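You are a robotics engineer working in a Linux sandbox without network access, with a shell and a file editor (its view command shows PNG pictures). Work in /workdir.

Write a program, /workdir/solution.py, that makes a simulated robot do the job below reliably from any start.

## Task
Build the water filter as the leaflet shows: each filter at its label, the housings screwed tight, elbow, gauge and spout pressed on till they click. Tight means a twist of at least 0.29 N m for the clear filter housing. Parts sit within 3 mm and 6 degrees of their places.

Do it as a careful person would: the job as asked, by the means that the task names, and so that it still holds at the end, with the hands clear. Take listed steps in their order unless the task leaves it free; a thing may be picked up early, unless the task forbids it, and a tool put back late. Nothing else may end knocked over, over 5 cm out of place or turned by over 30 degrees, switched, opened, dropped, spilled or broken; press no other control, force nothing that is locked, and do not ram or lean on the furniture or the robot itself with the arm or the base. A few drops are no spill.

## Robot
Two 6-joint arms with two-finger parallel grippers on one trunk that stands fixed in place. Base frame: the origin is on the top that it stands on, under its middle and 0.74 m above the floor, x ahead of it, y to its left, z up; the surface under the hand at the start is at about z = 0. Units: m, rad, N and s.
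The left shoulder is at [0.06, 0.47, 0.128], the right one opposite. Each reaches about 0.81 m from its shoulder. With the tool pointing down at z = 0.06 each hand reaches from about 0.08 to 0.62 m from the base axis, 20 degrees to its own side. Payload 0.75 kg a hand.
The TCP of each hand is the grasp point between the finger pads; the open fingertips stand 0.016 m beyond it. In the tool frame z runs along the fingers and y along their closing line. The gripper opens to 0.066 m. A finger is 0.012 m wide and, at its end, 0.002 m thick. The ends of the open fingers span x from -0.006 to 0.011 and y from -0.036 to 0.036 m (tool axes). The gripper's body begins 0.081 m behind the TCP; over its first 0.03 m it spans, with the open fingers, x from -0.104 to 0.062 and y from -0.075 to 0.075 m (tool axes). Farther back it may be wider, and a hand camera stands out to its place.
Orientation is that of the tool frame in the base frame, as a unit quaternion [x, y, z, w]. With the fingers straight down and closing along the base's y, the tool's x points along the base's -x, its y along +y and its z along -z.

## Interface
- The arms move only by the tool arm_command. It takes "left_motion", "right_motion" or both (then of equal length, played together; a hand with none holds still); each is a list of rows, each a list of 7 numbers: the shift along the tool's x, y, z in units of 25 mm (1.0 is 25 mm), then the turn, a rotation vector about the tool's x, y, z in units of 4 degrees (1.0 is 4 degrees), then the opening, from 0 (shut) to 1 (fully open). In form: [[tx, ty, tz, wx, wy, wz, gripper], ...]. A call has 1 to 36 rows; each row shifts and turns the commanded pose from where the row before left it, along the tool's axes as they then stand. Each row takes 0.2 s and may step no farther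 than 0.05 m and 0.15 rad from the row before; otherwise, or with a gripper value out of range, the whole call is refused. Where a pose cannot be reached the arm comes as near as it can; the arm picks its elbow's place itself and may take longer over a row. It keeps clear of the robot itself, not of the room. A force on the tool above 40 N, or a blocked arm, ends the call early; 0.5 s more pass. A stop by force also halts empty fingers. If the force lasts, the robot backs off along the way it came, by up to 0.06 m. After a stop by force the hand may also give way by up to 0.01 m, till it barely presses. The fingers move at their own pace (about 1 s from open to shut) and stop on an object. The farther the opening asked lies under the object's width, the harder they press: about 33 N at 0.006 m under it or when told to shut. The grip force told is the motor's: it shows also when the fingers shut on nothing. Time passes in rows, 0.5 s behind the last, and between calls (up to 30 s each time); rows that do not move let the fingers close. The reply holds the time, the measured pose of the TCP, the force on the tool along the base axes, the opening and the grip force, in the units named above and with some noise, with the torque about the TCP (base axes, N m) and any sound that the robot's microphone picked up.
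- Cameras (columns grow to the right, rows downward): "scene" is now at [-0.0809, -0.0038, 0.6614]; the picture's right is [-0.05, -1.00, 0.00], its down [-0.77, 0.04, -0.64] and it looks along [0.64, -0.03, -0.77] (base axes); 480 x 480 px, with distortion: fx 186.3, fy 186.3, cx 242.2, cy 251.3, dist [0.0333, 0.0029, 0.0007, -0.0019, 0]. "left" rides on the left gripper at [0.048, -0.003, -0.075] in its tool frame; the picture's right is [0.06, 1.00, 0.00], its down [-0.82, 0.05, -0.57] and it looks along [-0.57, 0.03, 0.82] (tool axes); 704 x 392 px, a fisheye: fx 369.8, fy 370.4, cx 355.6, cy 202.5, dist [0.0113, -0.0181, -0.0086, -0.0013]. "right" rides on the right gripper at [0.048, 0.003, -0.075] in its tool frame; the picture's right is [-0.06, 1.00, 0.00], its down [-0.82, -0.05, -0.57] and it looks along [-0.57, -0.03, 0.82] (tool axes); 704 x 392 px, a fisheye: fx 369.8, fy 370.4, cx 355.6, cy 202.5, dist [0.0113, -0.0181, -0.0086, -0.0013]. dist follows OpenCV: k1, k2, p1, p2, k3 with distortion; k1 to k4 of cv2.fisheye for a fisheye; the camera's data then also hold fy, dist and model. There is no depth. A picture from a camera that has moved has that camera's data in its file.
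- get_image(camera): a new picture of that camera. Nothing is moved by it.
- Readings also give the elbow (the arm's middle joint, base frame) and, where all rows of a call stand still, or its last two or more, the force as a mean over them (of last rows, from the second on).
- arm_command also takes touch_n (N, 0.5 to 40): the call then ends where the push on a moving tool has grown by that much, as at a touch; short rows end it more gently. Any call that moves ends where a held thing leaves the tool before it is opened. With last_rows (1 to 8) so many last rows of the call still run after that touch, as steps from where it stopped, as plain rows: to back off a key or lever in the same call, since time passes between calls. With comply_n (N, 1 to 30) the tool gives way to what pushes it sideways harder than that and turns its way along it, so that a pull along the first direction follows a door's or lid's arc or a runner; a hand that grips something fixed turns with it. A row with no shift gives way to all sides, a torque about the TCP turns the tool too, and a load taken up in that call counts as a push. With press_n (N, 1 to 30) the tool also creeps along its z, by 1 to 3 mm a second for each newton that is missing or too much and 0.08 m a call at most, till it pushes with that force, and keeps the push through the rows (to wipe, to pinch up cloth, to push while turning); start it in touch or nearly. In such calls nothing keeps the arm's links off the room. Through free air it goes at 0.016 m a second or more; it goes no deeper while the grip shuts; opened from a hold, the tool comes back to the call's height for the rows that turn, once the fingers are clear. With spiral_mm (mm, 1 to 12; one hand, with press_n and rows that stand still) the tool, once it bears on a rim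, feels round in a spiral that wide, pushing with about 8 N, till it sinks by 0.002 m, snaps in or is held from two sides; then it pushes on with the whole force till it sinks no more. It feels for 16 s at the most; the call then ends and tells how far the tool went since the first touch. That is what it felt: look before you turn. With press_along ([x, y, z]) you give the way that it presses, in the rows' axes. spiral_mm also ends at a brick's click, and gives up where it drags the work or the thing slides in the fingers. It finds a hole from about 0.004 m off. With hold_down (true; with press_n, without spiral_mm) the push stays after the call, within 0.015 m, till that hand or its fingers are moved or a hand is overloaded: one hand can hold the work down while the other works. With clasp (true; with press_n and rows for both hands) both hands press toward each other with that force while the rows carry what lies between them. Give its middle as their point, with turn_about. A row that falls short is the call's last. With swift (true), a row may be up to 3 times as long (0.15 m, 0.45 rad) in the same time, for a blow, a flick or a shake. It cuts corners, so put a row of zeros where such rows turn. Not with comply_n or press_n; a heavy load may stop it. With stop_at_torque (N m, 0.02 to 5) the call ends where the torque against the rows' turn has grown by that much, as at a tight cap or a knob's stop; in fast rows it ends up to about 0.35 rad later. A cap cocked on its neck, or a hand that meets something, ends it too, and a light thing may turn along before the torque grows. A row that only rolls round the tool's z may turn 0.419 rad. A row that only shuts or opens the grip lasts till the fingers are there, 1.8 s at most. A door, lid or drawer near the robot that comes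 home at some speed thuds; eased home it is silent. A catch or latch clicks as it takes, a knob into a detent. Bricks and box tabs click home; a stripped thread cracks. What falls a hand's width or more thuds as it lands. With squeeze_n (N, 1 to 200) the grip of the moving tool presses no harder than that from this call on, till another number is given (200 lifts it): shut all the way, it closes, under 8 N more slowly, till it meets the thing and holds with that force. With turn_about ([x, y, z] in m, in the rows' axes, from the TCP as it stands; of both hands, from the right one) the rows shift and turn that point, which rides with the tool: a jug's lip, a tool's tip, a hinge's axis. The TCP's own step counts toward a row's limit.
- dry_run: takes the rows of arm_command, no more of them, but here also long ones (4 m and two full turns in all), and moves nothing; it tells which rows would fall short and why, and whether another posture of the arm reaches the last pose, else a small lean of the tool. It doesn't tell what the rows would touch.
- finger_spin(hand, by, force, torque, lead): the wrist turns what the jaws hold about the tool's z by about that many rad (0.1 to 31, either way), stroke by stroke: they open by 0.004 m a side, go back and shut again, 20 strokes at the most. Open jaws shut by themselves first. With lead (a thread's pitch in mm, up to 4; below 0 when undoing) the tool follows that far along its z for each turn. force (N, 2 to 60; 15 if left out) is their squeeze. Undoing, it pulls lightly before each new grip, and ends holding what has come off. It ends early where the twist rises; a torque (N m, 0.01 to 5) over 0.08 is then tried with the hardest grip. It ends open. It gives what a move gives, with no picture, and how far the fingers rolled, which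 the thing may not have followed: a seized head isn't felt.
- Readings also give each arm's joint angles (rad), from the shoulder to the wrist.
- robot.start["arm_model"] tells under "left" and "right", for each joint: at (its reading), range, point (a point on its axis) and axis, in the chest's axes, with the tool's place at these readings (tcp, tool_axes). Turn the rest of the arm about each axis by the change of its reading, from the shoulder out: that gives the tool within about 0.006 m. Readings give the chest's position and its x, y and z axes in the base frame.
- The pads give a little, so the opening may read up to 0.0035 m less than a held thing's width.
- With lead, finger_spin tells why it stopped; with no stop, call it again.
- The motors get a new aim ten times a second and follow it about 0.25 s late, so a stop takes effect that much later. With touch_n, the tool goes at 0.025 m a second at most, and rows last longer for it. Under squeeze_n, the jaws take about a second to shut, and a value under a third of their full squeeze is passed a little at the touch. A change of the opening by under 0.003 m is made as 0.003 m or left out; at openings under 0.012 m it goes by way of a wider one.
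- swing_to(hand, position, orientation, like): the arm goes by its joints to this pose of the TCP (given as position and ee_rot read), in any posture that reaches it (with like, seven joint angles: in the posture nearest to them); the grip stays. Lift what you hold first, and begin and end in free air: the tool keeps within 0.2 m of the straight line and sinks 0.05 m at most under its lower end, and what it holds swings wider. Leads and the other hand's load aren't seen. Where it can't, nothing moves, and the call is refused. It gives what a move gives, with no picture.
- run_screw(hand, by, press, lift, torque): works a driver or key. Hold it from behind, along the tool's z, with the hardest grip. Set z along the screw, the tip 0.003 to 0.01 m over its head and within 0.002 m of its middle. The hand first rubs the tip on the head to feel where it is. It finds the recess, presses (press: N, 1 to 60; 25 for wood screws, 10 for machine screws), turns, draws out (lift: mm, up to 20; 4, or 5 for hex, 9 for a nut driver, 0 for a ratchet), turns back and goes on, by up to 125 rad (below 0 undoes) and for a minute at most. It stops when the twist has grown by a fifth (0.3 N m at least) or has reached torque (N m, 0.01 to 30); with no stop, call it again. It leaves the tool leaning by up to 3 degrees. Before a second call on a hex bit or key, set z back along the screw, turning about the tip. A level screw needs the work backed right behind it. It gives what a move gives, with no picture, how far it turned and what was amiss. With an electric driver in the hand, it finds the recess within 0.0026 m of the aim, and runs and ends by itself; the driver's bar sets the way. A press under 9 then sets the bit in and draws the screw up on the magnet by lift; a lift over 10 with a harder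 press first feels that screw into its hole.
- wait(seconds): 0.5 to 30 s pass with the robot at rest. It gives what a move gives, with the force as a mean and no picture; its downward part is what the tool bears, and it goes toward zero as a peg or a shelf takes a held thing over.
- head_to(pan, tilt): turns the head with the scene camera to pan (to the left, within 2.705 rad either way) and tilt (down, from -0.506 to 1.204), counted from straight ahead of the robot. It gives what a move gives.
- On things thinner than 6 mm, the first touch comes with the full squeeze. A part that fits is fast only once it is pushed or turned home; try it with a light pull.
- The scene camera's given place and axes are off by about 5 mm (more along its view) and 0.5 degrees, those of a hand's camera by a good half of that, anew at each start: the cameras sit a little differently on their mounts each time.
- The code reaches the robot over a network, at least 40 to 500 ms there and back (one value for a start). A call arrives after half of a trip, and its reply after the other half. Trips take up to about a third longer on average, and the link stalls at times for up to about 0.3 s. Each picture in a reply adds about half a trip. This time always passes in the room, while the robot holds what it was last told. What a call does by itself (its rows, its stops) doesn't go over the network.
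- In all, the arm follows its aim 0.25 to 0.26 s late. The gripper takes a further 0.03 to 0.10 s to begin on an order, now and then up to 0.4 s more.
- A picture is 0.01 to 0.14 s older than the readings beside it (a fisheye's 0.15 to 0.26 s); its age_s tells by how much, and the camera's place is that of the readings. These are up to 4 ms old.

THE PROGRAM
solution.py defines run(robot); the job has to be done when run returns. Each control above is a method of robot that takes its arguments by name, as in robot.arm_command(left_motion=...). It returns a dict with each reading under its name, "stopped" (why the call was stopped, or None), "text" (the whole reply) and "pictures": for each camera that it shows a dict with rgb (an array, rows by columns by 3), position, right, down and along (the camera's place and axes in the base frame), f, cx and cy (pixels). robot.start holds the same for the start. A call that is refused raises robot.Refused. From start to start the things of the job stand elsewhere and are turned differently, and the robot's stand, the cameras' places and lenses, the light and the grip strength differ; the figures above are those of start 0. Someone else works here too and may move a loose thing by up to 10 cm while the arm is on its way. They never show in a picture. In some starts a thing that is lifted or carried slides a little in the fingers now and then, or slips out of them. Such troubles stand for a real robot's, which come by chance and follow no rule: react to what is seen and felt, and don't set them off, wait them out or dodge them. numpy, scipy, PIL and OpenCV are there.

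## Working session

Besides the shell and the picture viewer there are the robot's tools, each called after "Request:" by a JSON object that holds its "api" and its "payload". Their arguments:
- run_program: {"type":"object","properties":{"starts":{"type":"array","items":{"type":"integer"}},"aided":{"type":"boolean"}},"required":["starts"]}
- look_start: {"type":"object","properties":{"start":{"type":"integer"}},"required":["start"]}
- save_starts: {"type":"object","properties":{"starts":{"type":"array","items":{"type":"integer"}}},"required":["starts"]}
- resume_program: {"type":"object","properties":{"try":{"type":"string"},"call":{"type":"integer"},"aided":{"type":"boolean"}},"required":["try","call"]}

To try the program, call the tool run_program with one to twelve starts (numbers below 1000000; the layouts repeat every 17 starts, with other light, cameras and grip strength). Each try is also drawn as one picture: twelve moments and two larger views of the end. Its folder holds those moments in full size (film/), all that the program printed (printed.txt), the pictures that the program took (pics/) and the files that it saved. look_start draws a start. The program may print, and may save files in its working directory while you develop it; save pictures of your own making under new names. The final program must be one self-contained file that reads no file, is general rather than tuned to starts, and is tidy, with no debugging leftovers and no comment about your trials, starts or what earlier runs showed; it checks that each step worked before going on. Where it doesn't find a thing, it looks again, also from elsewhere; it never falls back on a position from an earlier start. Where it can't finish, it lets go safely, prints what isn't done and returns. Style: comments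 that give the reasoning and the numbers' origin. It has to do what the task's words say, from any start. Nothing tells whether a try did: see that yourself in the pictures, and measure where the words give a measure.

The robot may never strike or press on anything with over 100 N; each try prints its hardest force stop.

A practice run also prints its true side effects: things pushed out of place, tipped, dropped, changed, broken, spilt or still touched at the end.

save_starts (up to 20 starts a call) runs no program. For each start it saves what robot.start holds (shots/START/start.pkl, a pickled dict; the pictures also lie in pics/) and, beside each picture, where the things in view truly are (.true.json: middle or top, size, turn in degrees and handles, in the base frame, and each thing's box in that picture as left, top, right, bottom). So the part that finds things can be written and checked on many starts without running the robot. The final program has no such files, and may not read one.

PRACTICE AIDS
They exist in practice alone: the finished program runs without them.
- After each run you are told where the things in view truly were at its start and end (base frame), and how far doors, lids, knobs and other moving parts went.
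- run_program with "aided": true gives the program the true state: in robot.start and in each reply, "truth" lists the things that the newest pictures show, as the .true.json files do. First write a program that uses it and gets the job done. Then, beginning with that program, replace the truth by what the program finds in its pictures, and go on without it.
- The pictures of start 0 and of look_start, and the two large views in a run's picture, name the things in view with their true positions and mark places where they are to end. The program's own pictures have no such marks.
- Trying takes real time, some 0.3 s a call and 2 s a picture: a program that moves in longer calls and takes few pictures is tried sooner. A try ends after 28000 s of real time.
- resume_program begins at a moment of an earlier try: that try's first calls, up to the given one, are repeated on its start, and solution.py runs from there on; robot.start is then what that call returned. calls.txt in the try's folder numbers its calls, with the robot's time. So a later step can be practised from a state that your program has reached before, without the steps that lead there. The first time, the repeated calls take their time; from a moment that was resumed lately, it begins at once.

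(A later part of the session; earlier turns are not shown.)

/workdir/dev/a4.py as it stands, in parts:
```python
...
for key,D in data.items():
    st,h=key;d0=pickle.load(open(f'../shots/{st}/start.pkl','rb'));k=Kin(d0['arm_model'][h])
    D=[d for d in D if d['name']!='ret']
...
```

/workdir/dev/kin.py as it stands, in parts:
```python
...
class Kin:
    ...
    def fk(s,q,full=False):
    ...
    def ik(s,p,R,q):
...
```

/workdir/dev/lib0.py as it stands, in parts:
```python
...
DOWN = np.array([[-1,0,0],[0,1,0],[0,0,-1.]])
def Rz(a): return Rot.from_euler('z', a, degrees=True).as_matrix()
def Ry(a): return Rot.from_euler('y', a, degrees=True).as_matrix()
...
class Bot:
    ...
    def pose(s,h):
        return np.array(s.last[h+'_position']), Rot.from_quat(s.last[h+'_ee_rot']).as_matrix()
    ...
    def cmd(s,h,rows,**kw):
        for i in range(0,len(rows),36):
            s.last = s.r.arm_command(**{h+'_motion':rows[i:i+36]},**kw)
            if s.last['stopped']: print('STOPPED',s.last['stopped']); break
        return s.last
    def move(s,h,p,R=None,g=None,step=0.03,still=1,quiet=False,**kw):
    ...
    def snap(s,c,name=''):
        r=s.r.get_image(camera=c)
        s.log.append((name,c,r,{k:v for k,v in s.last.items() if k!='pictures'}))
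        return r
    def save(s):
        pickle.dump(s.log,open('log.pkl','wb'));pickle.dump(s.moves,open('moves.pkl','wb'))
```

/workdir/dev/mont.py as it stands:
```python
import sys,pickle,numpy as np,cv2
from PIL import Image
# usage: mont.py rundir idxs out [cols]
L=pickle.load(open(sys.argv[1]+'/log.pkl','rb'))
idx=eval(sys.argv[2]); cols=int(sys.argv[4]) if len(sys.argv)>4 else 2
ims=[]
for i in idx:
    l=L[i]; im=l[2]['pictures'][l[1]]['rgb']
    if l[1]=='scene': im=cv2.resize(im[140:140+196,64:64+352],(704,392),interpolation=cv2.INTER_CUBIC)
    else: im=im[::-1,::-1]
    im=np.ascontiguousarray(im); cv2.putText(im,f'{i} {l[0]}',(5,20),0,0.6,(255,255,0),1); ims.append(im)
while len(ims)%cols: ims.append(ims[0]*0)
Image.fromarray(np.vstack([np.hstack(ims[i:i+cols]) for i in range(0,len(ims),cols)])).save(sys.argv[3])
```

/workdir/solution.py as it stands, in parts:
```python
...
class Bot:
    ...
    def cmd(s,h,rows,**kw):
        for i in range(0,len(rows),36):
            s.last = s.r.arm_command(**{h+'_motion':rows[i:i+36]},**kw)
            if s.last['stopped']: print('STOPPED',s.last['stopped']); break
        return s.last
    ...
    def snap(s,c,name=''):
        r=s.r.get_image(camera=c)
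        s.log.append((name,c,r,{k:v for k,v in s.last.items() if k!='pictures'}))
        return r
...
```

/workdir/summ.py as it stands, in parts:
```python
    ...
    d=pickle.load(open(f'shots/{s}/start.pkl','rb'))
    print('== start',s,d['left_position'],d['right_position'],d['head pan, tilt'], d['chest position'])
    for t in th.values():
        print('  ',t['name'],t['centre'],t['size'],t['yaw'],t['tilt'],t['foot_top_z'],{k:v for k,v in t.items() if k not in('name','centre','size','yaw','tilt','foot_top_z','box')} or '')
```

```bash
cd /workdir; python3 - <<'E'
import pickle,numpy as np
for s in (0,1,5,9,13):
    d=pickle.load(open(f'shots/{s}/start.pkl','rb'))
    for h in ('left','right'):
        m=d['arm_model'][h];P=np.array(m['point']);p=d['pictures'][h]
        print(s,h,P[1],np.linalg.norm(P[3]-P[1]).round(4),np.linalg.norm(P[5]-P[3]).round(4),np.linalg.norm(m['tcp']-P[5]).round(4),p['f'],p['cx'],p['cy'],p['dist'],d['pictures']['scene']['f'],d['pictures']['scene']['position'])
E
cat dev/lib0.py > solution.py; sed -n '4,$p' dev/kin.py >> solution.py; cat >> solution.py <<'E'
def run(robot):
    b=Bot(robot); out=open('out.txt','w')
    def P(*a): print(*a,file=out,flush=True)
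    for h,sg in (('left',1),('right',-1)):
        p=np.array([0.3,0.2*sg,0.27])
        b.last=robot.swing_to(hand=h,position=list(p),orientation=[0,1,0,0]); b.c[h]=(p,DOWN)
        P(b.last['text'].split('\n')[0], b.pose(h)[0]-p)
    b.move('right',[0.3,-0.3,0.29],quiet=True)
    h='left';k=Kin(robot.start['arm_model'][h])
    for pos in ([0.3,0.08,0.12],):
        b.move(h,pos,Rz(-50)@DOWN,quiet=True)
        q=np.array(b.last[h+'_joint angles'])[J]; qc=k.ik(*b.c[h],q); q0=qc.copy()
        for d in [3]*9+[-3]*14+[0,0]+[1]*8+[20,1,1,1,-20,-1,-1,-1]:
            qc=qc+d/1000
            b.move(h,*k.fk(qc),quiet=True,still=0)
            q=np.array(b.last[h+'_joint angles'])[J]; q=k.ik(b.pose(h)[0],k.fk(q)[1],q)
            tau=k.fk(q,True)[2].T@np.r_[b.last[h+'_wrist_force'],b.last[h+'_moment']]
            P(d,np.round((qc-q0)[0]*1000),np.round((q-q0)*1000,1),np.round((qc-q)*1000,1),np.round(tau,2))
    b.move(h,[0.3,0.15,0.2],DOWN,quiet=True)
    b.move('right',[0.3,-0.1,0.2],Rz(90)@Ry(-55)@DOWN,quiet=True)
    for yaw in (0,-90,-180):
        b.move(h,[0.3,0.15,0.12],Rz(yaw)@DOWN,quiet=True);b.snap('right')
    b.move(h,[0.3,0.15,0.12],Rz(-90)@DOWN,quiet=True)
    b.move(h,[0.3,0.0,0.18],Rz(-90)@DOWN,quiet=True);b.snap('right')
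    for g in (1,0.84,0.6,0.3,0.15,0,0.5,0.84,1):
        b.g[h]=g;b.cmd(h,[[0,0,0,0,0,0,g]]);P(g,g*66,b.last['left_finger_gap'],b.last['left_gripper_force'],b.last['time']);b.snap(h)
        if g in(0,0.3): b.snap('right')
    b.move(h,[0.3,0.0,0.18],Rz(0)@DOWN,quiet=True);b.snap('right')
    b.save()
E
```

```text
0 left [0.06 0.47 0.  ] 0.3058 0.3 0.1997 369.8 355.6 202.5 [ 0.0113 -0.0181 -0.0086 -0.0013] 186.3 [-0.0809 -0.0038  0.6614]
0 right [ 0.06 -0.47  0.  ] 0.3059 0.3 0.1998 369.8 355.6 202.5 [ 0.0113 -0.0181 -0.0086 -0.0013] 186.3 [-0.0809 -0.0038  0.6614]
1 left [0.06 0.47 0.  ] 0.3059 0.3001 0.1997 369.8 355.6 202.5 [ 0.0113 -0.0181 -0.0086 -0.0013] 218.8 [-0.0899  0.003   0.6503]
1 right [ 0.06 -0.47  0.  ] 0.3059 0.3 0.1997 369.8 355.6 202.5 [ 0.0113 -0.0181 -0.0086 -0.0013] 218.8 [-0.0899  0.003   0.6503]
5 left [0.06 0.47 0.  ] 0.3059 0.2999 0.1997 369.8 355.6 202.5 [ 0.0113 -0.0181 -0.0086 -0.0013] 234.1 [-0.0922  0.0038  0.648 ]
5 right [ 0.06 -0.47  0.  ] 0.3059 0.3 0.1998 369.8 355.6 202.5 [ 0.0113 -0.0181 -0.0086 -0.0013] 234.1 [-0.0922  0.0038  0.648 ]
9 left [0.06 0.47 0.  ] 0.3059 0.3 0.1998 369.8 355.6 202.5 [ 0.0113 -0.0181 -0.0086 -0.0013] 190.9 [-0.0965  0.0018  0.6439]
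9 right [ 0.06 -0.47  0.  ] 0.3058 0.3001 0.1998 369.8 355.6 202.5 [ 0.0113 -0.0181 -0.0086 -0.0013] 190.9 [-0.0965  0.0018  0.6439]
13 left [0.06 0.47 0.  ] 0.3059 0.2999 0.1997 369.8 355.6 202.5 [ 0.0113 -0.0181 -0.0086 -0.0013] 242.4 [-0.0863  0.0027  0.6542]
13 right [ 0.06 -0.47  0.  ] 0.3059 0.3001 0.1998 369.8 355.6 202.5 [ 0.0113 -0.0181 -0.0086 -0.0013] 242.4 [-0.0863  0.0027  0.6542]
```

Request:
{"api": "run_program", "payload": {"starts": [11], "aided": true}}

```text
start 11: the program ran to its end; ended at 78 s after 78 calls; force stops 0; side effects: none; picture: runs/006_start11/film.png
truly, at the start (base frame, m): filter base middle [0.272, 0.016, 0.034], turned -61.0 degrees; sealing ring middle [0.288, 0.307, 0.014], turned -90.0 degrees; white sediment filter middle [0.367, -0.265, 0.054], turned -90.0 degrees; sealing ring middle [0.378, 0.307, 0.014], turned -90.0 degrees; black carbon filter middle [0.457, -0.266, 0.054], turned -90.0 degrees; sealing ring middle [0.468, 0.307, 0.014], turned -90.0 degrees; orange resin filter middle [0.277, -0.265, 0.054], turned -90.0 degrees; clear filter housing middle [0.288, 0.403, 0.065], turned -90.0 degrees; clear filter housing middle [0.378, 0.403, 0.065], turned -90.0 degrees; clear filter housing middle [0.468, 0.403, 0.065], turned -90.0 degrees; inlet elbow middle [0.272, -0.357, 0.022], turned -90.0 degrees; pressure gauge middle [0.337, -0.358, 0.022], turned -90.0 degrees; swan neck spout middle [0.464, -0.364, 0.098], turned 90.0 degrees; grey tray middle [0.367, -0.313, 0.01], turned -90.0 degrees; grey tray middle [0.378, 0.355, 0.007], turned -90.0 degrees; water filter leaflet middle [0.623, 0.015, 0.133], turned -90.0 degrees
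truly, at the end (base frame, m): filter base middle [0.272, 0.016, 0.034], turned -61.0 degrees; sealing ring middle [0.288, 0.307, 0.014], turned -90.0 degrees; white sediment filter middle [0.367, -0.265, 0.054], turned -90.0 degrees; sealing ring middle [0.378, 0.307, 0.014], turned -90.0 degrees; black carbon filter middle [0.457, -0.266, 0.054], turned -90.0 degrees; sealing ring middle [0.468, 0.307, 0.014], turned -90.0 degrees; orange resin filter middle [0.277, -0.265, 0.054], turned -90.0 degrees; clear filter housing middle [0.288, 0.403, 0.065], turned -90.0 degrees; clear filter housing middle [0.378, 0.403, 0.065], turned -90.0 degrees; clear filter housing middle [0.468, 0.403, 0.065], turned -90.0 degrees; inlet elbow middle [0.272, -0.357, 0.022], turned -90.0 degrees; pressure gauge middle [0.337, -0.358, 0.022], turned -90.0 degrees; swan neck spout middle [0.464, -0.364, 0.098], turned 90.0 degrees; grey tray middle [0.367, -0.313, 0.01], turned -90.0 degrees; water filter leaflet middle [0.623, 0.015, 0.133], turned -90.0 degrees; grey tray middle [0.378, 0.355, 0.007], turned -90.0 degrees
```

```bash
cd /workdir; cat runs/006_start11/out.txt; python3 dev/mont.py runs/006_start11 "[0,1,2,3,8,11,15,10]" /tmp/a.png
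```

```text
time: 1.0 [ 0.0019 -0.0044 -0.009 ]
time: 2.2 [ 0.0023  0.0037 -0.0087]
3 3.0 [ 0.5  4.2 22.4  1.9 -3.9  2.9] [  2.5  -1.2 -19.4   1.1   6.9   0.1] [-0.02  0.49  1.55  0.03  0.8  -0.03]
3 6.0 [ 1.3  8.2 22.3  2.9 -1.9  3.7] [  4.7  -2.2 -16.3   3.1   7.9   2.3] [0.31 0.67 1.53 0.11 0.77 0.03]
3 9.0 [ 4.2 13.8 20.2  6.9  1.6  4.6] [  4.8  -4.8 -11.2   2.1   7.4   4.4] [-0.14 -0.38  0.58 -0.11  0.53 -0.02]
3 12.0 [11.7 18.6 17.7  6.9  8.4  9.1] [ 0.3 -6.6 -5.7  5.1  3.6  2.9] [ 0.12 -0.34  0.32  0.01  0.33 -0.03]
3 15.0 [11.4 19.4 22.6 13.9  8.7  8.8] [ 3.6 -4.4 -7.6  1.1  6.3  6.2] [-0.33 -0.41 -0.17 -0.21 -0.04 -0.03]
3 18.0 [16.  21.8 23.8 13.9 11.1 13.3] [ 2.  -3.8 -5.8  4.1  6.9  4.7] [-0.19 -0.9  -0.88 -0.09 -0.31 -0.  ]
3 21.0 [17.  25.4 27.2 20.9 14.1 14.3] [ 4.  -4.4 -6.2  0.1  6.9  6.7] [-0.48 -0.38  0.14 -0.27  0.18 -0.01]
3 24.0 [24.2 26.5 29.6 20.9 17.6 17.5] [-0.2 -2.5 -5.6  3.1  6.4  6.5] [ 0.2  -0.58 -0.46  0.07 -0.02 -0.03]
3 27.0 [24.3 31.2 28.9 27.9 21.6 22.7] [ 2.7 -4.2 -1.9 -0.9  5.4  4.3] [-0.07 -0.66 -0.62 -0.09 -0.25 -0.04]
-3 24.0 [24.3 33.8 28.1 25.8 25.7 22.7] [-0.3 -9.8 -4.1 -1.8 -1.7  1.3] [ 0.14 -0.12 -0.26  0.09 -0.04 -0.02]
-3 21.0 [23.7 32.7 29.6 20.8 25.5 22.2] [ -2.7 -11.7  -8.6   0.2  -4.5  -1.2] [-0.25  0.01  0.33 -0.06  0.33  0.02]
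-3 18.0 [22.4 31.  32.7 16.9 21.9 22.8] [ -4.4 -13.  -14.7   1.1  -3.9  -4.8] [0.51 0.46 0.81 0.24 0.52 0.02]
-3 15.0 [17.6 32.2 24.5 16.9 22.  18. ] [ -2.6 -17.2  -9.5  -1.9  -7.   -3. ] [-0.08  0.51  1.07 -0.06  0.64  0.05]
-3 12.0 [17.5 31.6 21.4 11.9 12.7 17.9] [ -5.5 -19.6  -9.4   0.1  -0.7  -5.9] [-0.11  0.07 -0.84  0.01 -0.58  0.05]
-3 9.0 [11.5 32.1 13.2 11.9 17.4 15.9] [ -2.5 -23.1  -4.2  -2.9  -8.4  -6.9] [0.19 1.   1.38 0.13 0.44 0.  ]
-3 6.0 [ 8.4 31.4 13.2  6.9 12.  10.8] [ -2.4 -25.4  -7.2  -0.9  -6.   -4.8] [-0.09  0.2  -0.87  0.03 -0.67 -0.  ]
-3 3.0 [ 7.3 31.  12.1  4.9  1.5 11.7] [ -4.3 -28.   -9.1  -1.9   1.5  -8.7] [-0.24  0.64 -1.05 -0.01 -1.01  0.06]
-3 0.0 [ 4.5 30.  10.6 -0.1  1.1  2.9] [ -4.5 -30.  -10.6   0.1  -1.1  -2.9] [ 0.26  0.76  0.56  0.2  -0.03  0.03]
-3 -3.0 [ 0.6 30.8  7.5 -0.1  3.4  2. ] [ -3.6 -33.8 -10.5  -2.9  -6.4  -5. ] [ 0.04  1.38  0.72  0.03 -0.04 -0.01]
-3 -6.0 [ 0.4 28.7  2.3 -7.1  1.6  1.8] [ -6.4 -34.7  -8.3   1.1  -7.6  -7.8] [ 0.01  1.17  0.31  0.01 -0.22  0.03]
-3 -9.0 [-7.  23.1  2.5 -7.1 -3.9 -4.6] [ -2.  -32.1 -11.5  -1.9  -5.1  -4.4] [-0.02  0.77 -0.13 -0.02 -0.35  0.01]
-3 -12.0 [ -6.7  23.1  -6.5 -14.1  -1.9  -4.3] [ -5.3 -35.1  -5.5   2.1 -10.1  -7.7] [ 0.24  1.21  0.64  0.14 -0.05  0.03]
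-3 -15.0 [-12.1  18.5  -8.1 -14.1  -9.7  -9.7] [ -2.9 -33.5  -6.9  -0.9  -5.3  -5.3] [-0.23  0.53 -0.81 -0.12 -0.79 -0.  ]
0 -15.0 [-12.2  18.   -8.4 -14.1  -9.9  -9.8] [ -2.8 -33.   -6.6  -0.9  -5.1  -5.2] [-0.12  0.84  0.09  0.   -0.28 -0.  ]
0 -15.0 [-12.5  18.1  -9.9 -14.1  -8.5 -10.1] [ -2.5 -33.1  -5.1  -0.9  -6.5  -4.9] [-0.16  1.17  0.04 -0.   -0.47  0.01]
1 -14.0 [-12.6  17.8 -10.1 -14.1 -10.  -10.2] [ -1.4 -31.8  -3.9   0.1  -4.   -3.8] [ 0.34  0.28 -1.02  0.15 -0.81 -0.  ]
1 -13.0 [-12.3  17.3  -8.3 -14.1 -14.3  -9.9] [ -0.7 -30.3  -4.7   1.1   1.3  -3.1] [ 0.15 -0.22 -2.    0.09 -1.32  0.01]
1 -12.0 [-12.5  17.4  -8.5 -14.1 -13.2 -10.1] [  0.5 -29.4  -3.5   2.1   1.2  -1.9] [-0.78  0.06 -1.45 -0.29 -1.21 -0.02]
1 -11.0 [-12.5  16.3  -7.4 -12.1 -12.2 -10.1] [  1.5 -27.3  -3.6   1.1   1.2  -0.9] [ 0.01  0.61 -0.93 -0.06 -1.13  0.  ]
1 -10.0 [-12.3  16.4  -6.9 -12.1 -10.8  -9.9] [  2.3 -26.4  -3.1   2.1   0.8  -0.1] [ 0.06  0.05 -1.82  0.   -1.42  0.02]
1 -9.0 [-12.2  15.9  -6.5  -9.1  -8.7  -9.8] [  3.2 -24.9  -2.5   0.1  -0.3   0.8] [-0.37  0.73 -0.43 -0.23 -0.79  0.01]
1 -8.0 [-11.5  15.6  -6.3  -9.1  -8.6  -9.1] [  3.5 -23.6  -1.7   1.1   0.6   1.1] [ 0.38 -0.13 -1.58  0.12 -1.16 -0.  ]
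1 -7.0 [-8.4 14.9 -4.2 -9.1 -5.  -8. ] [  1.4 -21.9  -2.8   2.1  -2.    1. ] [-0.48  0.28 -0.05 -0.2  -0.29  0.01]
20 13.0 [ 7.6 19.5  8.4 11.9 13.8  3. ] [ 5.4 -6.5  4.6  1.1 -0.8 10. ] [ 0.16 -0.88 -0.79 -0.   -0.3  -0.04]
1 14.0 [10.  19.3 18.6 13.9 11.8  5.4] [ 4.  -5.3 -4.6  0.1  2.2  8.6] [ 0.17 -0.22 -0.77  0.   -0.43 -0.03]
1 15.0 [11.1 19.3 22.9 13.9 12.5  6.5] [ 3.9 -4.3 -7.9  1.1  2.5  8.5] [-0.2  -0.76 -0.52 -0.06  0.02  0.01]
1 16.0 [10.8 19.5 23.1 15.8 14.2  5.2] [ 5.2 -3.5 -7.1  0.2  1.8 10.8] [-0.04 -0.57 -0.04 -0.05  0.24 -0.02]
-20 -4.0 [-2.3 19.3 13.7  1.9  2.8 -1.9] [ -1.7 -23.3 -17.7  -5.9  -6.8  -2.1] [-0.07  1.39  1.09  0.07  0.26 -0.  ]
-1 -5.0 [-3.1 18.9  5.4 -2.1  2.4 -4.7] [ -1.9 -23.9 -10.4  -2.9  -7.4  -0.3] [-0.04  0.81  0.78  0.03  0.25 -0.02]
-1 -6.0 [-2.9 18.7  0.8 -3.1  1.1 -4.5] [ -3.1 -24.7  -6.8  -2.9  -7.1  -1.5] [ 0.02  0.72  1.19  0.06  0.48 -0.  ]
-1 -7.0 [-2.8 18.3  0.  -7.1 -1.7 -4.4] [ -4.2 -25.3  -7.    0.1  -5.3  -2.6] [-0.24  0.02 -0.56 -0.04 -0.33  0.02]
1 66 0.066 0.0 63.4
0.84 55.44 0.055 0.0 64.6
0.6 39.6 0.04 0.0 65.9
0.3 19.8 0.0199 0.1 67.2
0.15 9.9 0.01 0.0 68.6
0 0 0.0 25.6 69.9
0.5 33.0 0.033 0.2 71.7
0.84 55.44 0.055 0.0 73.0
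1 66 0.066 0.1 74.2
```

View /tmp/a.png

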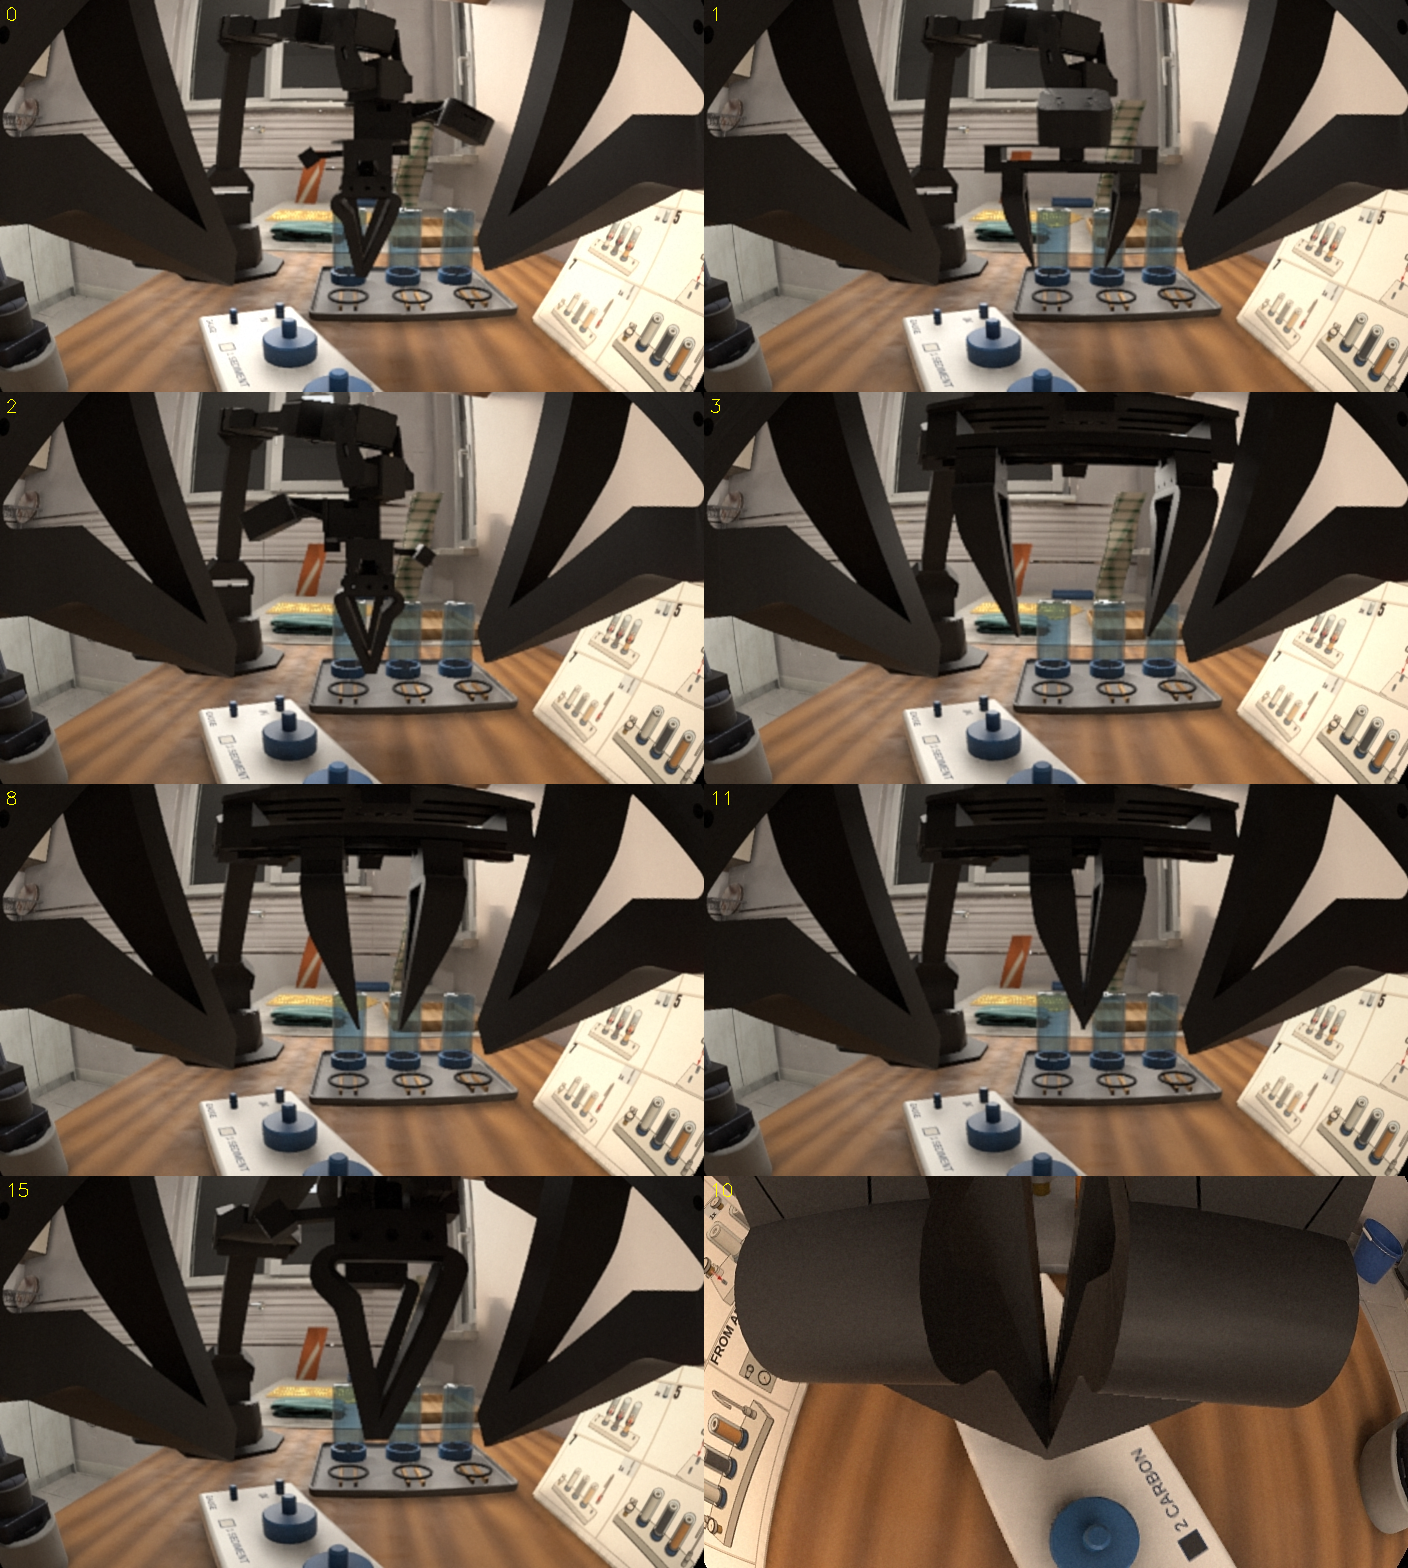

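```bash
mkdir -p /workdir/src; cd /workdir; cat > src/10_geom.py <<'E'
import itertools

import cv2
import numpy as np
from scipy.optimize import least_squares
from scipy.spatial.transform import Rotation

MM = 0.001
DEG = np.pi / 180


# ------------------------------------------------------------------ poses
# A pose is a 4 x 4 matrix; the helpers also take stacks of them.

def shift(x=0.0, y=0.0, z=0.0):
    xyz = np.stack(np.broadcast_arrays(x, y, z), -1)
    pose = np.tile(np.eye(4), xyz.shape[:-1] + (1, 1))
    pose[..., :3, 3] = xyz
    return pose


def turn(axis, angle):
    i, j = {"x": (1, 2), "y": (2, 0), "z": (0, 1)}[axis]
    pose = np.tile(np.eye(4), np.shape(angle) + (1, 1))
    pose[..., i, i] = pose[..., j, j] = np.cos(angle)
    pose[..., j, i] = np.sin(angle)
    pose[..., i, j] = -np.sin(angle)
    return pose


def inverse(pose):
    return np.linalg.inv(pose)


def apply(pose, points):
    return np.asarray(points) @ np.swapaxes(pose[..., :3, :3], -1, -2) + pose[..., None, :3, 3]


def from_vector(vector):
    """The pose of a shift and a rotation vector."""
    pose = shift(*vector[:3])
    pose[:3, :3] = cv2.Rodrigues(np.array(vector[3:6], float))[0]
    return pose


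def to_vector(pose):
    return np.r_[pose[:3, 3], Rotation.from_matrix(pose[:3, :3]).as_rotvec()]


def blend(start, end, share):
    return start @ from_vector(to_vector(inverse(start) @ end) * share)


def yaw_of(pose):
    return np.arctan2(pose[1, 0], pose[0, 0])


def lean_of(pose):
    return np.arccos(np.clip(pose[2, 2], -1, 1))


def upright(pose):
    return shift(*pose[:3, 3]) @ turn("z", yaw_of(pose))


def wrap(angle):
    return (angle + np.pi) % (2 * np.pi) - np.pi


def norm(vectors):
    return np.linalg.norm(vectors, axis=-1)


E
cat > src/30_arm.py <<'E'
# ------------------------------------------------------------------ arms

OPEN = 0.066


class Arm:
    """One arm: its kinematics, their calibration, and the moves that it makes.

    Joints: waist, shoulder, elbow, forearm roll, wrist pitch, wrist roll, the rolls counted
    as on the right arm. Poses given to and by an Arm are true ones, not the motors' readings.
    """

    # Most of the half-width of each joint's friction dead band (rad), measured with small steps.
    DEAD_BAND = np.array([2.0, 10.0, 2.5, 0.7, 3.5, 3.5]) * 1e-3

    def __init__(self, link, side):
        self.link, self.side = link, side
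        model = link.state["arm_model"][side]
        real = [0, 1, 3, 4, 5, 6]                       # the third joint listed cannot move
        points = np.array(model["point"]) + link.state["chest position"]
        way = model["axis"][0][2]
        self.real, self.sign = real, np.array([way, 1, 1, way, 1, way])
        self.limits = np.array(model["range"])[real]
        self.shoulder = points[1]
        self.upper = norm(points[3] - points[1])
        self.fore = norm(points[5] - points[3])
        self.hand = norm(np.array(model["tcp"]) - model["point"][5])
        waist = way * model["at"][0]
        out = (points[3] - points[1]) @ [np.cos(waist), np.sin(waist), 0]
        self.crook = np.arctan2(out, points[3, 2] - points[1, 2]) - model["at"][1]
        tool = self.chain(np.array(model["at"])[real] * self.sign)[-1]
        self.mount = inverse(tool) @ camera_pose(link.state["pictures"][side])
        self.errors = np.zeros(18)
        self.gap = OPEN
        self.slack = np.zeros(6)

    # ---- kinematics

    def chain(self, q):
        """Poses of elbow, wrist and tool as the motors would read them."""
        q = np.moveaxis(q, -1, 0)
        elbow = (shift(*self.shoulder) @ turn("z", q[0]) @ turn("y", q[1] + self.crook)
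                 @ shift(z=self.upper))
        wrist = elbow @ turn("y", q[2] - self.crook) @ shift(z=self.fore)
        tool = wrist @ turn("z", q[3]) @ turn("y", q[4]) @ turn("z", q[5]) @ shift(z=self.hand)
        return elbow, wrist, tool

    def unchain(self, tool):
        """Inverse of chain, elbow up and wrist bent down; NaN where out of reach."""
        wrist = tool[..., :3, 3] - self.hand * tool[..., :3, 2] - self.shoulder
        span = norm(wrist)
        cos = (span ** 2 - self.upper ** 2 - self.fore ** 2) / (2 * self.upper * self.fore)
        bend = np.where(np.abs(cos) < 1, np.arccos(np.clip(cos, -1, 1)), np.nan)
        waist = np.arctan2(wrist[..., 1], wrist[..., 0])
        lean = (np.arccos(wrist[..., 2] / span)
                - np.arctan2(self.fore * np.sin(bend), self.upper + self.fore * np.cos(bend)))
        rest = turn("y", -lean - bend) @ turn("z", -waist) @ tool
        return np.stack([waist, lean - self.crook, bend + self.crook,
                         np.arctan2(rest[..., 1, 2], rest[..., 0, 2]),
                         np.arccos(np.clip(rest[..., 2, 2], -1, 1)),
                         np.arctan2(rest[..., 2, 1], -rest[..., 2, 0])], -1)

    def root(self, errors):
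        return shift(*self.shoulder) @ from_vector(errors[6:12]) @ shift(*-self.shoulder)

    def tool_at(self, q, errors=None):
        errors = self.errors if errors is None else errors
        return self.root(errors) @ self.chain(q + errors[:6])[-1]

    def eye(self, errors=None):
        """The camera's pose in the tool's frame."""
        errors = self.errors if errors is None else errors
        return shift(*errors[12:15]) @ self.mount @ from_vector(np.r_[0, 0, 0, errors[15:18]])

    def joints_for(self, tool):
        return self.unchain(inverse(self.root(self.errors)) @ tool) - self.errors[:6]

    def jacobian(self, q, point):
        moved = self.tool_at(q + 1e-5 * np.eye(6)) @ inverse(self.tool_at(q))
        return (apply(moved, [point])[:, 0] - point).T / 1e-5

    # ---- readings

    def reading(self, name):
        return np.array(self.link.state[f"{self.side}_{name}"])

    @property
    def q(self):
        """Joint angles; the position reading has finer steps than the angles, so it is used."""
        tool = self.chain(self.reading("joint angles")[self.real] * self.sign)[-1]
        tool[:3, 3] = self.reading("position")
        return self.unchain(tool)

    @property
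    def tool(self):
        return self.tool_at(self.q)

    # ---- moves

    def sag(self, q):
        """Command less reading in the middle of the dead band: gravity bends the servos."""
        wrist = self.chain(q)[1][..., :2, 3] - self.shoulder[:2]
        sag = np.zeros(np.shape(q))
        sag[..., 1] = -0.036 * norm(wrist)
        sag[..., 2] = -0.007
        return sag

    def send(self, rows, **options):
        rows = [[float(value) for value in row] for row in rows]
        for first in range(0, len(rows), 36):
            reply = self.link.call("arm_command", **{self.side + "_motion": rows[first:first + 36]},
                                   **options)
            if reply["stopped"]:
                break
        return reply["stopped"]

    def play(self, aims, rest=0, **options):
        """One row for each joint vector in aims."""
        aims = np.vstack([self.q + self.slack, aims])
        poses = self.chain(aims + self.sag(aims))[-1]
        units = np.repeat([0.025, 4 * DEG], 3)
        rows = [[*to_vector(step) / units, self.gap / OPEN]
                for step in inverse(poses[:-1]) @ poses[1:]]
        stopped = self.send(rows + [[0] * 6 + [self.gap / OPEN]] * rest, **options)
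        self.slack = np.zeros(6) if stopped else aims[-1] - self.q
        return stopped

    def follow(self, path, rest=0, **options):
        """Run through joint vectors in free air, leading each joint by its dead band."""
        steps = np.diff(np.vstack([self.q, path]), axis=0)
        slack, aims = self.slack, []
        for q, step in zip(path, steps):
            slack = np.clip(slack + step * self.DEAD_BAND / 1e-3, -self.DEAD_BAND, self.DEAD_BAND)
            aims.append(q + slack)
        stopped = self.play(aims, rest, **options)
        self.slack = np.where(np.abs(steps[-1]) > 0.01, slack,
                              np.clip(self.slack, -self.DEAD_BAND, self.DEAD_BAND))
        return stopped

    def line(self, tool, step=0.02, rest=0, **options):
        """Straight move of the tool, step metres a row."""
        start = self.tool
        way = to_vector(inverse(start) @ tool)
        count = int(np.ceil(max(norm(way[:3]) / step, norm(way[3:]) / 0.1, 1e-6)))
        path = self.joints_for(np.array([blend(start, tool, (k + 1) / count) for k in range(count)]))
        return self.follow(path, rest, **options)

    def settle(self, tool, point=(0, 0, 0), across=0.6 * MM, height=1.0 * MM, tries=8):
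        """Correct until the given point of the tool's frame is where that pose puts it."""
        for attempt in range(tries + 1):
            miss = (apply(self.tool, [point]) - apply(tool, [point]))[0]
            LOG('    settle',attempt,np.round(miss*1000,1)) #DEV
            if norm(miss[:2]) < across and abs(miss[2]) < height or attempt == tries:
                return miss
            self.line(tool)

    def jaws(self, gap, **options):
        self.gap = gap
        self.send([[0] * 6 + [gap / OPEN]], **options)
        return float(self.reading("finger_gap"))


class Link:
    """The robot, with its latest readings."""

    def __init__(self, robot):
        self.robot = robot
        self.state = dict(robot.start)

    def call(self, name, **arguments):
        reply = getattr(self.robot, name)(**arguments)
        self.state.update(reply)
        DEVCALL(name,arguments,reply) #DEV
        return reply


def camera_pose(picture):
    pose = shift(*picture["position"])
    axes = np.array([picture["right"], picture["down"], picture["along"]]).T
    pose[:3, :3] = Rotation.from_matrix(axes).as_matrix()
    return pose


E
cat > dev/devlib.py <<'E'
import pickle, time as _time
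np.set_printoptions(precision=4, suppress=True, linewidth=200)
_OUT=[None]; _PICS=[]; _N=[0]; _LAST={}; _CALLS=[]
def LOG(*a):
    if _OUT[0] is None: _OUT[0]=open('out.txt','w')
    print('[%d %.0fs]'%(_N[0],_LAST.get('time',0)),*a,file=_OUT[0],flush=True)
_STD=('time','left_','right_','chest','head pan','left joints allow','right joints allow','taken')
def DEVCALL(name,args,reply):
    _N[0]+=1
    _LAST.update({k:v for k,v in reply.items() if k!='pictures'})
    extra=[l for l in reply['text'].split('\n') if l and not l.startswith(_STD)]
    if extra or reply['stopped']: LOG('  >>',name,{k:v for k,v in args.items() if 'motion' not in k},extra,reply['stopped'] if not extra else '')
    if name=='get_image': _PICS.append((str(_N[0]),args['camera'],reply,dict(_LAST)))
def DEVSAVE():
    pickle.dump(_PICS,open('log.pkl','wb'))
E
cat > dev/a5.py <<'E'
import sys;sys.path.insert(0,'.')
exec(open('../src/10_geom.py').read());exec(open('../src/30_arm.py').read())
import pickle
np.set_printoptions(precision=4, suppress=True, linewidth=200)
data=pickle.load(open('cal.pkl','rb'));out={}
class R: pass
for (st,h),D in data.items():
    r=R();r.start=pickle.load(open(f'../shots/{st}/start.pkl','rb'));a=Arm(Link(r),h)
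    def T(p,R_): X=np.eye(4);X[:3,:3]=R_;X[:3,3]=p;return X
    D=[d for d in D if d['name']!='ret']
    Q=np.array([a.unchain(T(d['pc'],d['Rc'])@inverse(a.mount)) for d in D]);TT=np.array([T(d['pt'],d['Rt']) for d in D])
    assert np.abs(Q-np.array([d['q'] for d in D])*a.sign).max()<0.003
    pr=np.array([20,15,15,50,40,15,8,8,3,7,7,7,4,4,4,6,6,3])/1000
    def resid(x):
        C=a.tool_at(Q,x)@a.eye(x);P=shift(z=0.2)
        return np.array([to_vector(m) for m in inverse(C@P)@TT@P])*1000
    s=least_squares(lambda y:np.r_[(resid(y*pr)/[.3,.3,.4,2,2,1]).ravel(),y],np.zeros(18),loss='soft_l1')
    out[st,h]=[round(float(v),5) for v in s.x*pr];print(st,h,resid(s.x*pr).std(0),np.round(s.x*pr*1000,1))
open('cals.py','w').write('CALS='+repr(out)+'\n')
E
cd dev; python3 a5.py
cat > explib.py <<'E'
class X:
    def __init__(s,robot,st):
        s.link=Link(robot)
        if 'arm_model' not in s.link.state or 'left' not in s.link.state['pictures']:
            s.link.state.update(START0)
        s.L=Arm(s.link,'left');s.R=Arm(s.link,'right')
        for a in(s.L,s.R): a.errors=np.array(CALS[st,a.side]); a.gap=OPEN if a.reading('gripper_force')<2 else 0
        s.known={}
    def snap(s,c): return s.link.call('get_image',camera=c)
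    def find(s,name,near=None):
        ts=[t for t in s.link.state['truth'] if name in t['name']]
        if near is not None: ts.sort(key=lambda t:norm(np.array(t['centre'])[:2]-near[:2]))
        return ts[0]
    def tell(s,name,near,msg=''):
        t=s.find(name,near);LOG(msg,t['name'],t['centre'],t['size'],'yaw',t['yaw'],'tilt',t['tilt'],t['foot_top_z'])
    def base(s):
        t=s.find('filter base');return shift(*t['centre'][:2],0.036)@turn('z',t['yaw']*DEG)
    def joint(s,a,T):
        q0=a.q;q1=a.joints_for(T);n=1
        while True:
            path=np.linspace(q0,q1,n+1);P=a.tool_at(path);st=np.array([to_vector(m) for m in inverse(P[:-1])@P[1:]])
            if norm(st[:,:3]).max()<0.03 and norm(st[:,3:]).max()<0.11:break
            n+=1
        a.follow(path[1:])
    def up(s,a,z):
        T=a.tool;T[2,3]=z;a.line(T)
    def st(s,a,msg=''):
        LOG(msg,a.side,'tcp',np.round(a.tool[:3,3]*1000,1),'F',a.reading('wrist_force'),'M',a.reading('moment'),'gap',a.reading('finger_gap'),a.reading('gripper_force'),'slack',np.round(a.slack*1000,1))
    def watch(s,a,p,dist=0.2,az=None,el=35):
        if az is None: az=np.arctan2(*(np.array(p)-a.shoulder)[1::-1])
        R=turn('z',az)@turn('y',np.pi-(90-el-20)*DEG)
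        c=np.array(p)-dist*np.array([np.cos(az)*np.cos(el*DEG),np.sin(az)*np.cos(el*DEG),-np.sin(el*DEG)])
        s.joint(a,shift(*(c-R[:3,:3]@a.eye()[:3,3]))@R)
def grip(p,az,tilt=0,pad=(0.0,0,0.012)):
    return shift(*p)@turn('z',az)@turn('y',np.pi-tilt*DEG)@shift(*-np.array(pad))
def bearing(a,p): return np.arctan2(p[1]-a.shoulder[1],p[0]-a.shoulder[0])
E
cat > ../mkexp.sh <<'E'
#!/bin/bash
# mkexp.sh expfile start
cd /workdir
python3 - $2 > /tmp/start0.py <<'P'
import pickle,sys
d=pickle.load(open(f'shots/{sys.argv[1]}/start.pkl','rb'))
print('START0=',repr({'arm_model':d['arm_model'],'chest position':d['chest position'],'pictures':{h:{k:[float(x) for x in d['pictures'][h][k]] for k in('position','right','down','along')} for h in('left','right')}}))
print('ST=',sys.argv[1])
P
cat src/10_geom.py dev/devlib.py src/30_arm.py dev/cals.py /tmp/start0.py dev/explib.py $1 > solution.py
cat >> solution.py <<'P'
def run(robot):
    try: main(X(robot,ST))
    finally: DEVSAVE()
P
E
chmod +x ../mkexp.sh
cat > e1.py <<'E'
def main(x):
    L,R=x.L,x.R;B=x.base()
    rings=sorted([t['centre'] for t in x.link.state['truth'] if 'ring' in t['name']])
    for i,(gap,dx) in enumerate(((0.0555,0),(0.054,0.001),(0.051,0))):
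        S=apply(B,[[-0.09+0.09*i,0.012,0]])[0]
        x.watch(R,S+[0,0,0.02],0.26,el=35)
        p=np.array(rings[i]);T=grip(p,-np.pi/2)
        x.up(L,0.17);x.joint(L,shift(z=0.12)@T);L.line(shift(z=0.02)@T);L.settle(shift(z=0.02)@T,across=0.001,height=0.003);x.snap('left')
        L.line(T,0.005);L.settle(T);x.st(L,'at ring')
        L.jaws(gap);x.st(L,'closed');x.snap('left');x.tell('ring',p)
        hold=inverse(L.tool)@shift(*p);hold[1,3]=0
        L.line(shift(z=0.07)@T);x.snap('left');x.tell('ring',p,'lifted');LOG('expect',(L.tool@hold)[:3,3])
        G=grip(S+[dx,0,0.002],bearing(L,S),pad=hold[:3,3])
        x.joint(L,shift(z=0.05)@G);L.line(shift(z=0.023)@G,0.01);L.settle(shift(z=0.02)@G);x.snap('left');x.snap('right');x.tell('ring',S,'above');LOG('expect',(L.tool@hold)[:3,3])
        L.line(shift(z=0.003)@G,0.003);x.st(L,'down');x.snap('left');x.snap('right');x.tell('ring',S,'down')
        L.jaws(OPEN);L.line(shift(z=0.06)@G);x.snap('left');x.tell('ring',S,'released');LOG('socket',S)
E
../mkexp.sh dev/e1.py 11
```

```text
Traceback (most recent call last):
  File "/workdir/dev/a5.py", line 12, in <module>
    assert np.abs(Q-np.array([d['q'] for d in D])*a.sign).max()<0.003
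           ^^^^^^^^^^^^^^^^^^^^^^^^^^^^^^^^^^^^^^^^^^^^^^^^^^^^^^^^^^
AssertionError
cat: dev/cals.py: No such file or directory
```

Request:
{"api": "run_program", "payload": {"starts": [11], "aided": true}}

```text
start 11: the program crashed; ended at 0 s after 0 calls; force stops 0; side effects: none; picture: runs/007_start11/film.png
truly, at the start (base frame, m): filter base middle [0.272, 0.016, 0.034], turned -61.0 degrees; sealing ring middle [0.288, 0.307, 0.014], turned -90.0 degrees; white sediment filter middle [0.367, -0.265, 0.054], turned -90.0 degrees; sealing ring middle [0.378, 0.307, 0.014], turned -90.0 degrees; black carbon filter middle [0.457, -0.266, 0.054], turned -90.0 degrees; sealing ring middle [0.468, 0.307, 0.014], turned -90.0 degrees; orange resin filter middle [0.277, -0.265, 0.054], turned -90.0 degrees; clear filter housing middle [0.288, 0.403, 0.065], turned -90.0 degrees; clear filter housing middle [0.378, 0.403, 0.065], turned -90.0 degrees; clear filter housing middle [0.468, 0.403, 0.065], turned -90.0 degrees; inlet elbow middle [0.272, -0.357, 0.022], turned -90.0 degrees; pressure gauge middle [0.337, -0.358, 0.022], turned -90.0 degrees; swan neck spout middle [0.464, -0.364, 0.098], turned 90.0 degrees; grey tray middle [0.367, -0.313, 0.01], turned -90.0 degrees; grey tray middle [0.378, 0.355, 0.007], turned -90.0 degrees; water filter leaflet middle [0.623, 0.015, 0.133], turned -90.0 degrees
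truly, at the end (base frame, m): filter base middle [0.272, 0.016, 0.034], turned -61.0 degrees; sealing ring middle [0.288, 0.307, 0.014], turned -90.0 degrees; white sediment filter middle [0.367, -0.265, 0.054], turned -90.0 degrees; sealing ring middle [0.378, 0.307, 0.014], turned -90.0 degrees; black carbon filter middle [0.457, -0.266, 0.054], turned -90.0 degrees; sealing ring middle [0.468, 0.307, 0.014], turned -90.0 degrees; orange resin filter middle [0.277, -0.265, 0.054], turned -90.0 degrees; clear filter housing middle [0.288, 0.403, 0.065], turned -90.0 degrees; clear filter housing middle [0.378, 0.403, 0.065], turned -90.0 degrees; clear filter housing middle [0.468, 0.403, 0.065], turned -90.0 degrees; inlet elbow middle [0.272, -0.357, 0.022], turned -90.0 degrees; pressure gauge middle [0.337, -0.358, 0.022], turned -90.0 degrees; swan neck spout middle [0.464, -0.364, 0.098], turned 90.0 degrees; grey tray middle [0.367, -0.313, 0.01], turned -90.0 degrees; grey tray middle [0.378, 0.355, 0.007], turned -90.0 degrees; water filter leaflet middle [0.623, 0.015, 0.133], turned -90.0 degrees
Traceback (most recent call last):
  File "solution.py", line 327, in run
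    try: main(X(robot,ST))
              ~^^^^^^^^^^
  File "solution.py", line 280, in __init__
    for a in(s.L,s.R): a.errors=np.array(CALS[st,a.side]); a.gap=OPEN if a.reading('gripper_force')<2 else 0
                                         ^^^^
NameError: name 'CALS' is not defined. Did you mean: '_CALLS'?
```

```bash
cd /workdir; cat runs/007_start11/out.txt; python3 dev/mont.py runs/007_start11 "[1,2,3,4,5,7,17,20]" /tmp/a.png
```

```text
cat: runs/007_start11/out.txt: No such file or directory
Traceback (most recent call last):
  File "/workdir/dev/mont.py", line 8, in <module>
    l=L[i]; im=l[2]['pictures'][l[1]]['rgb']
      ~^^^
IndexError: list index out of range
```

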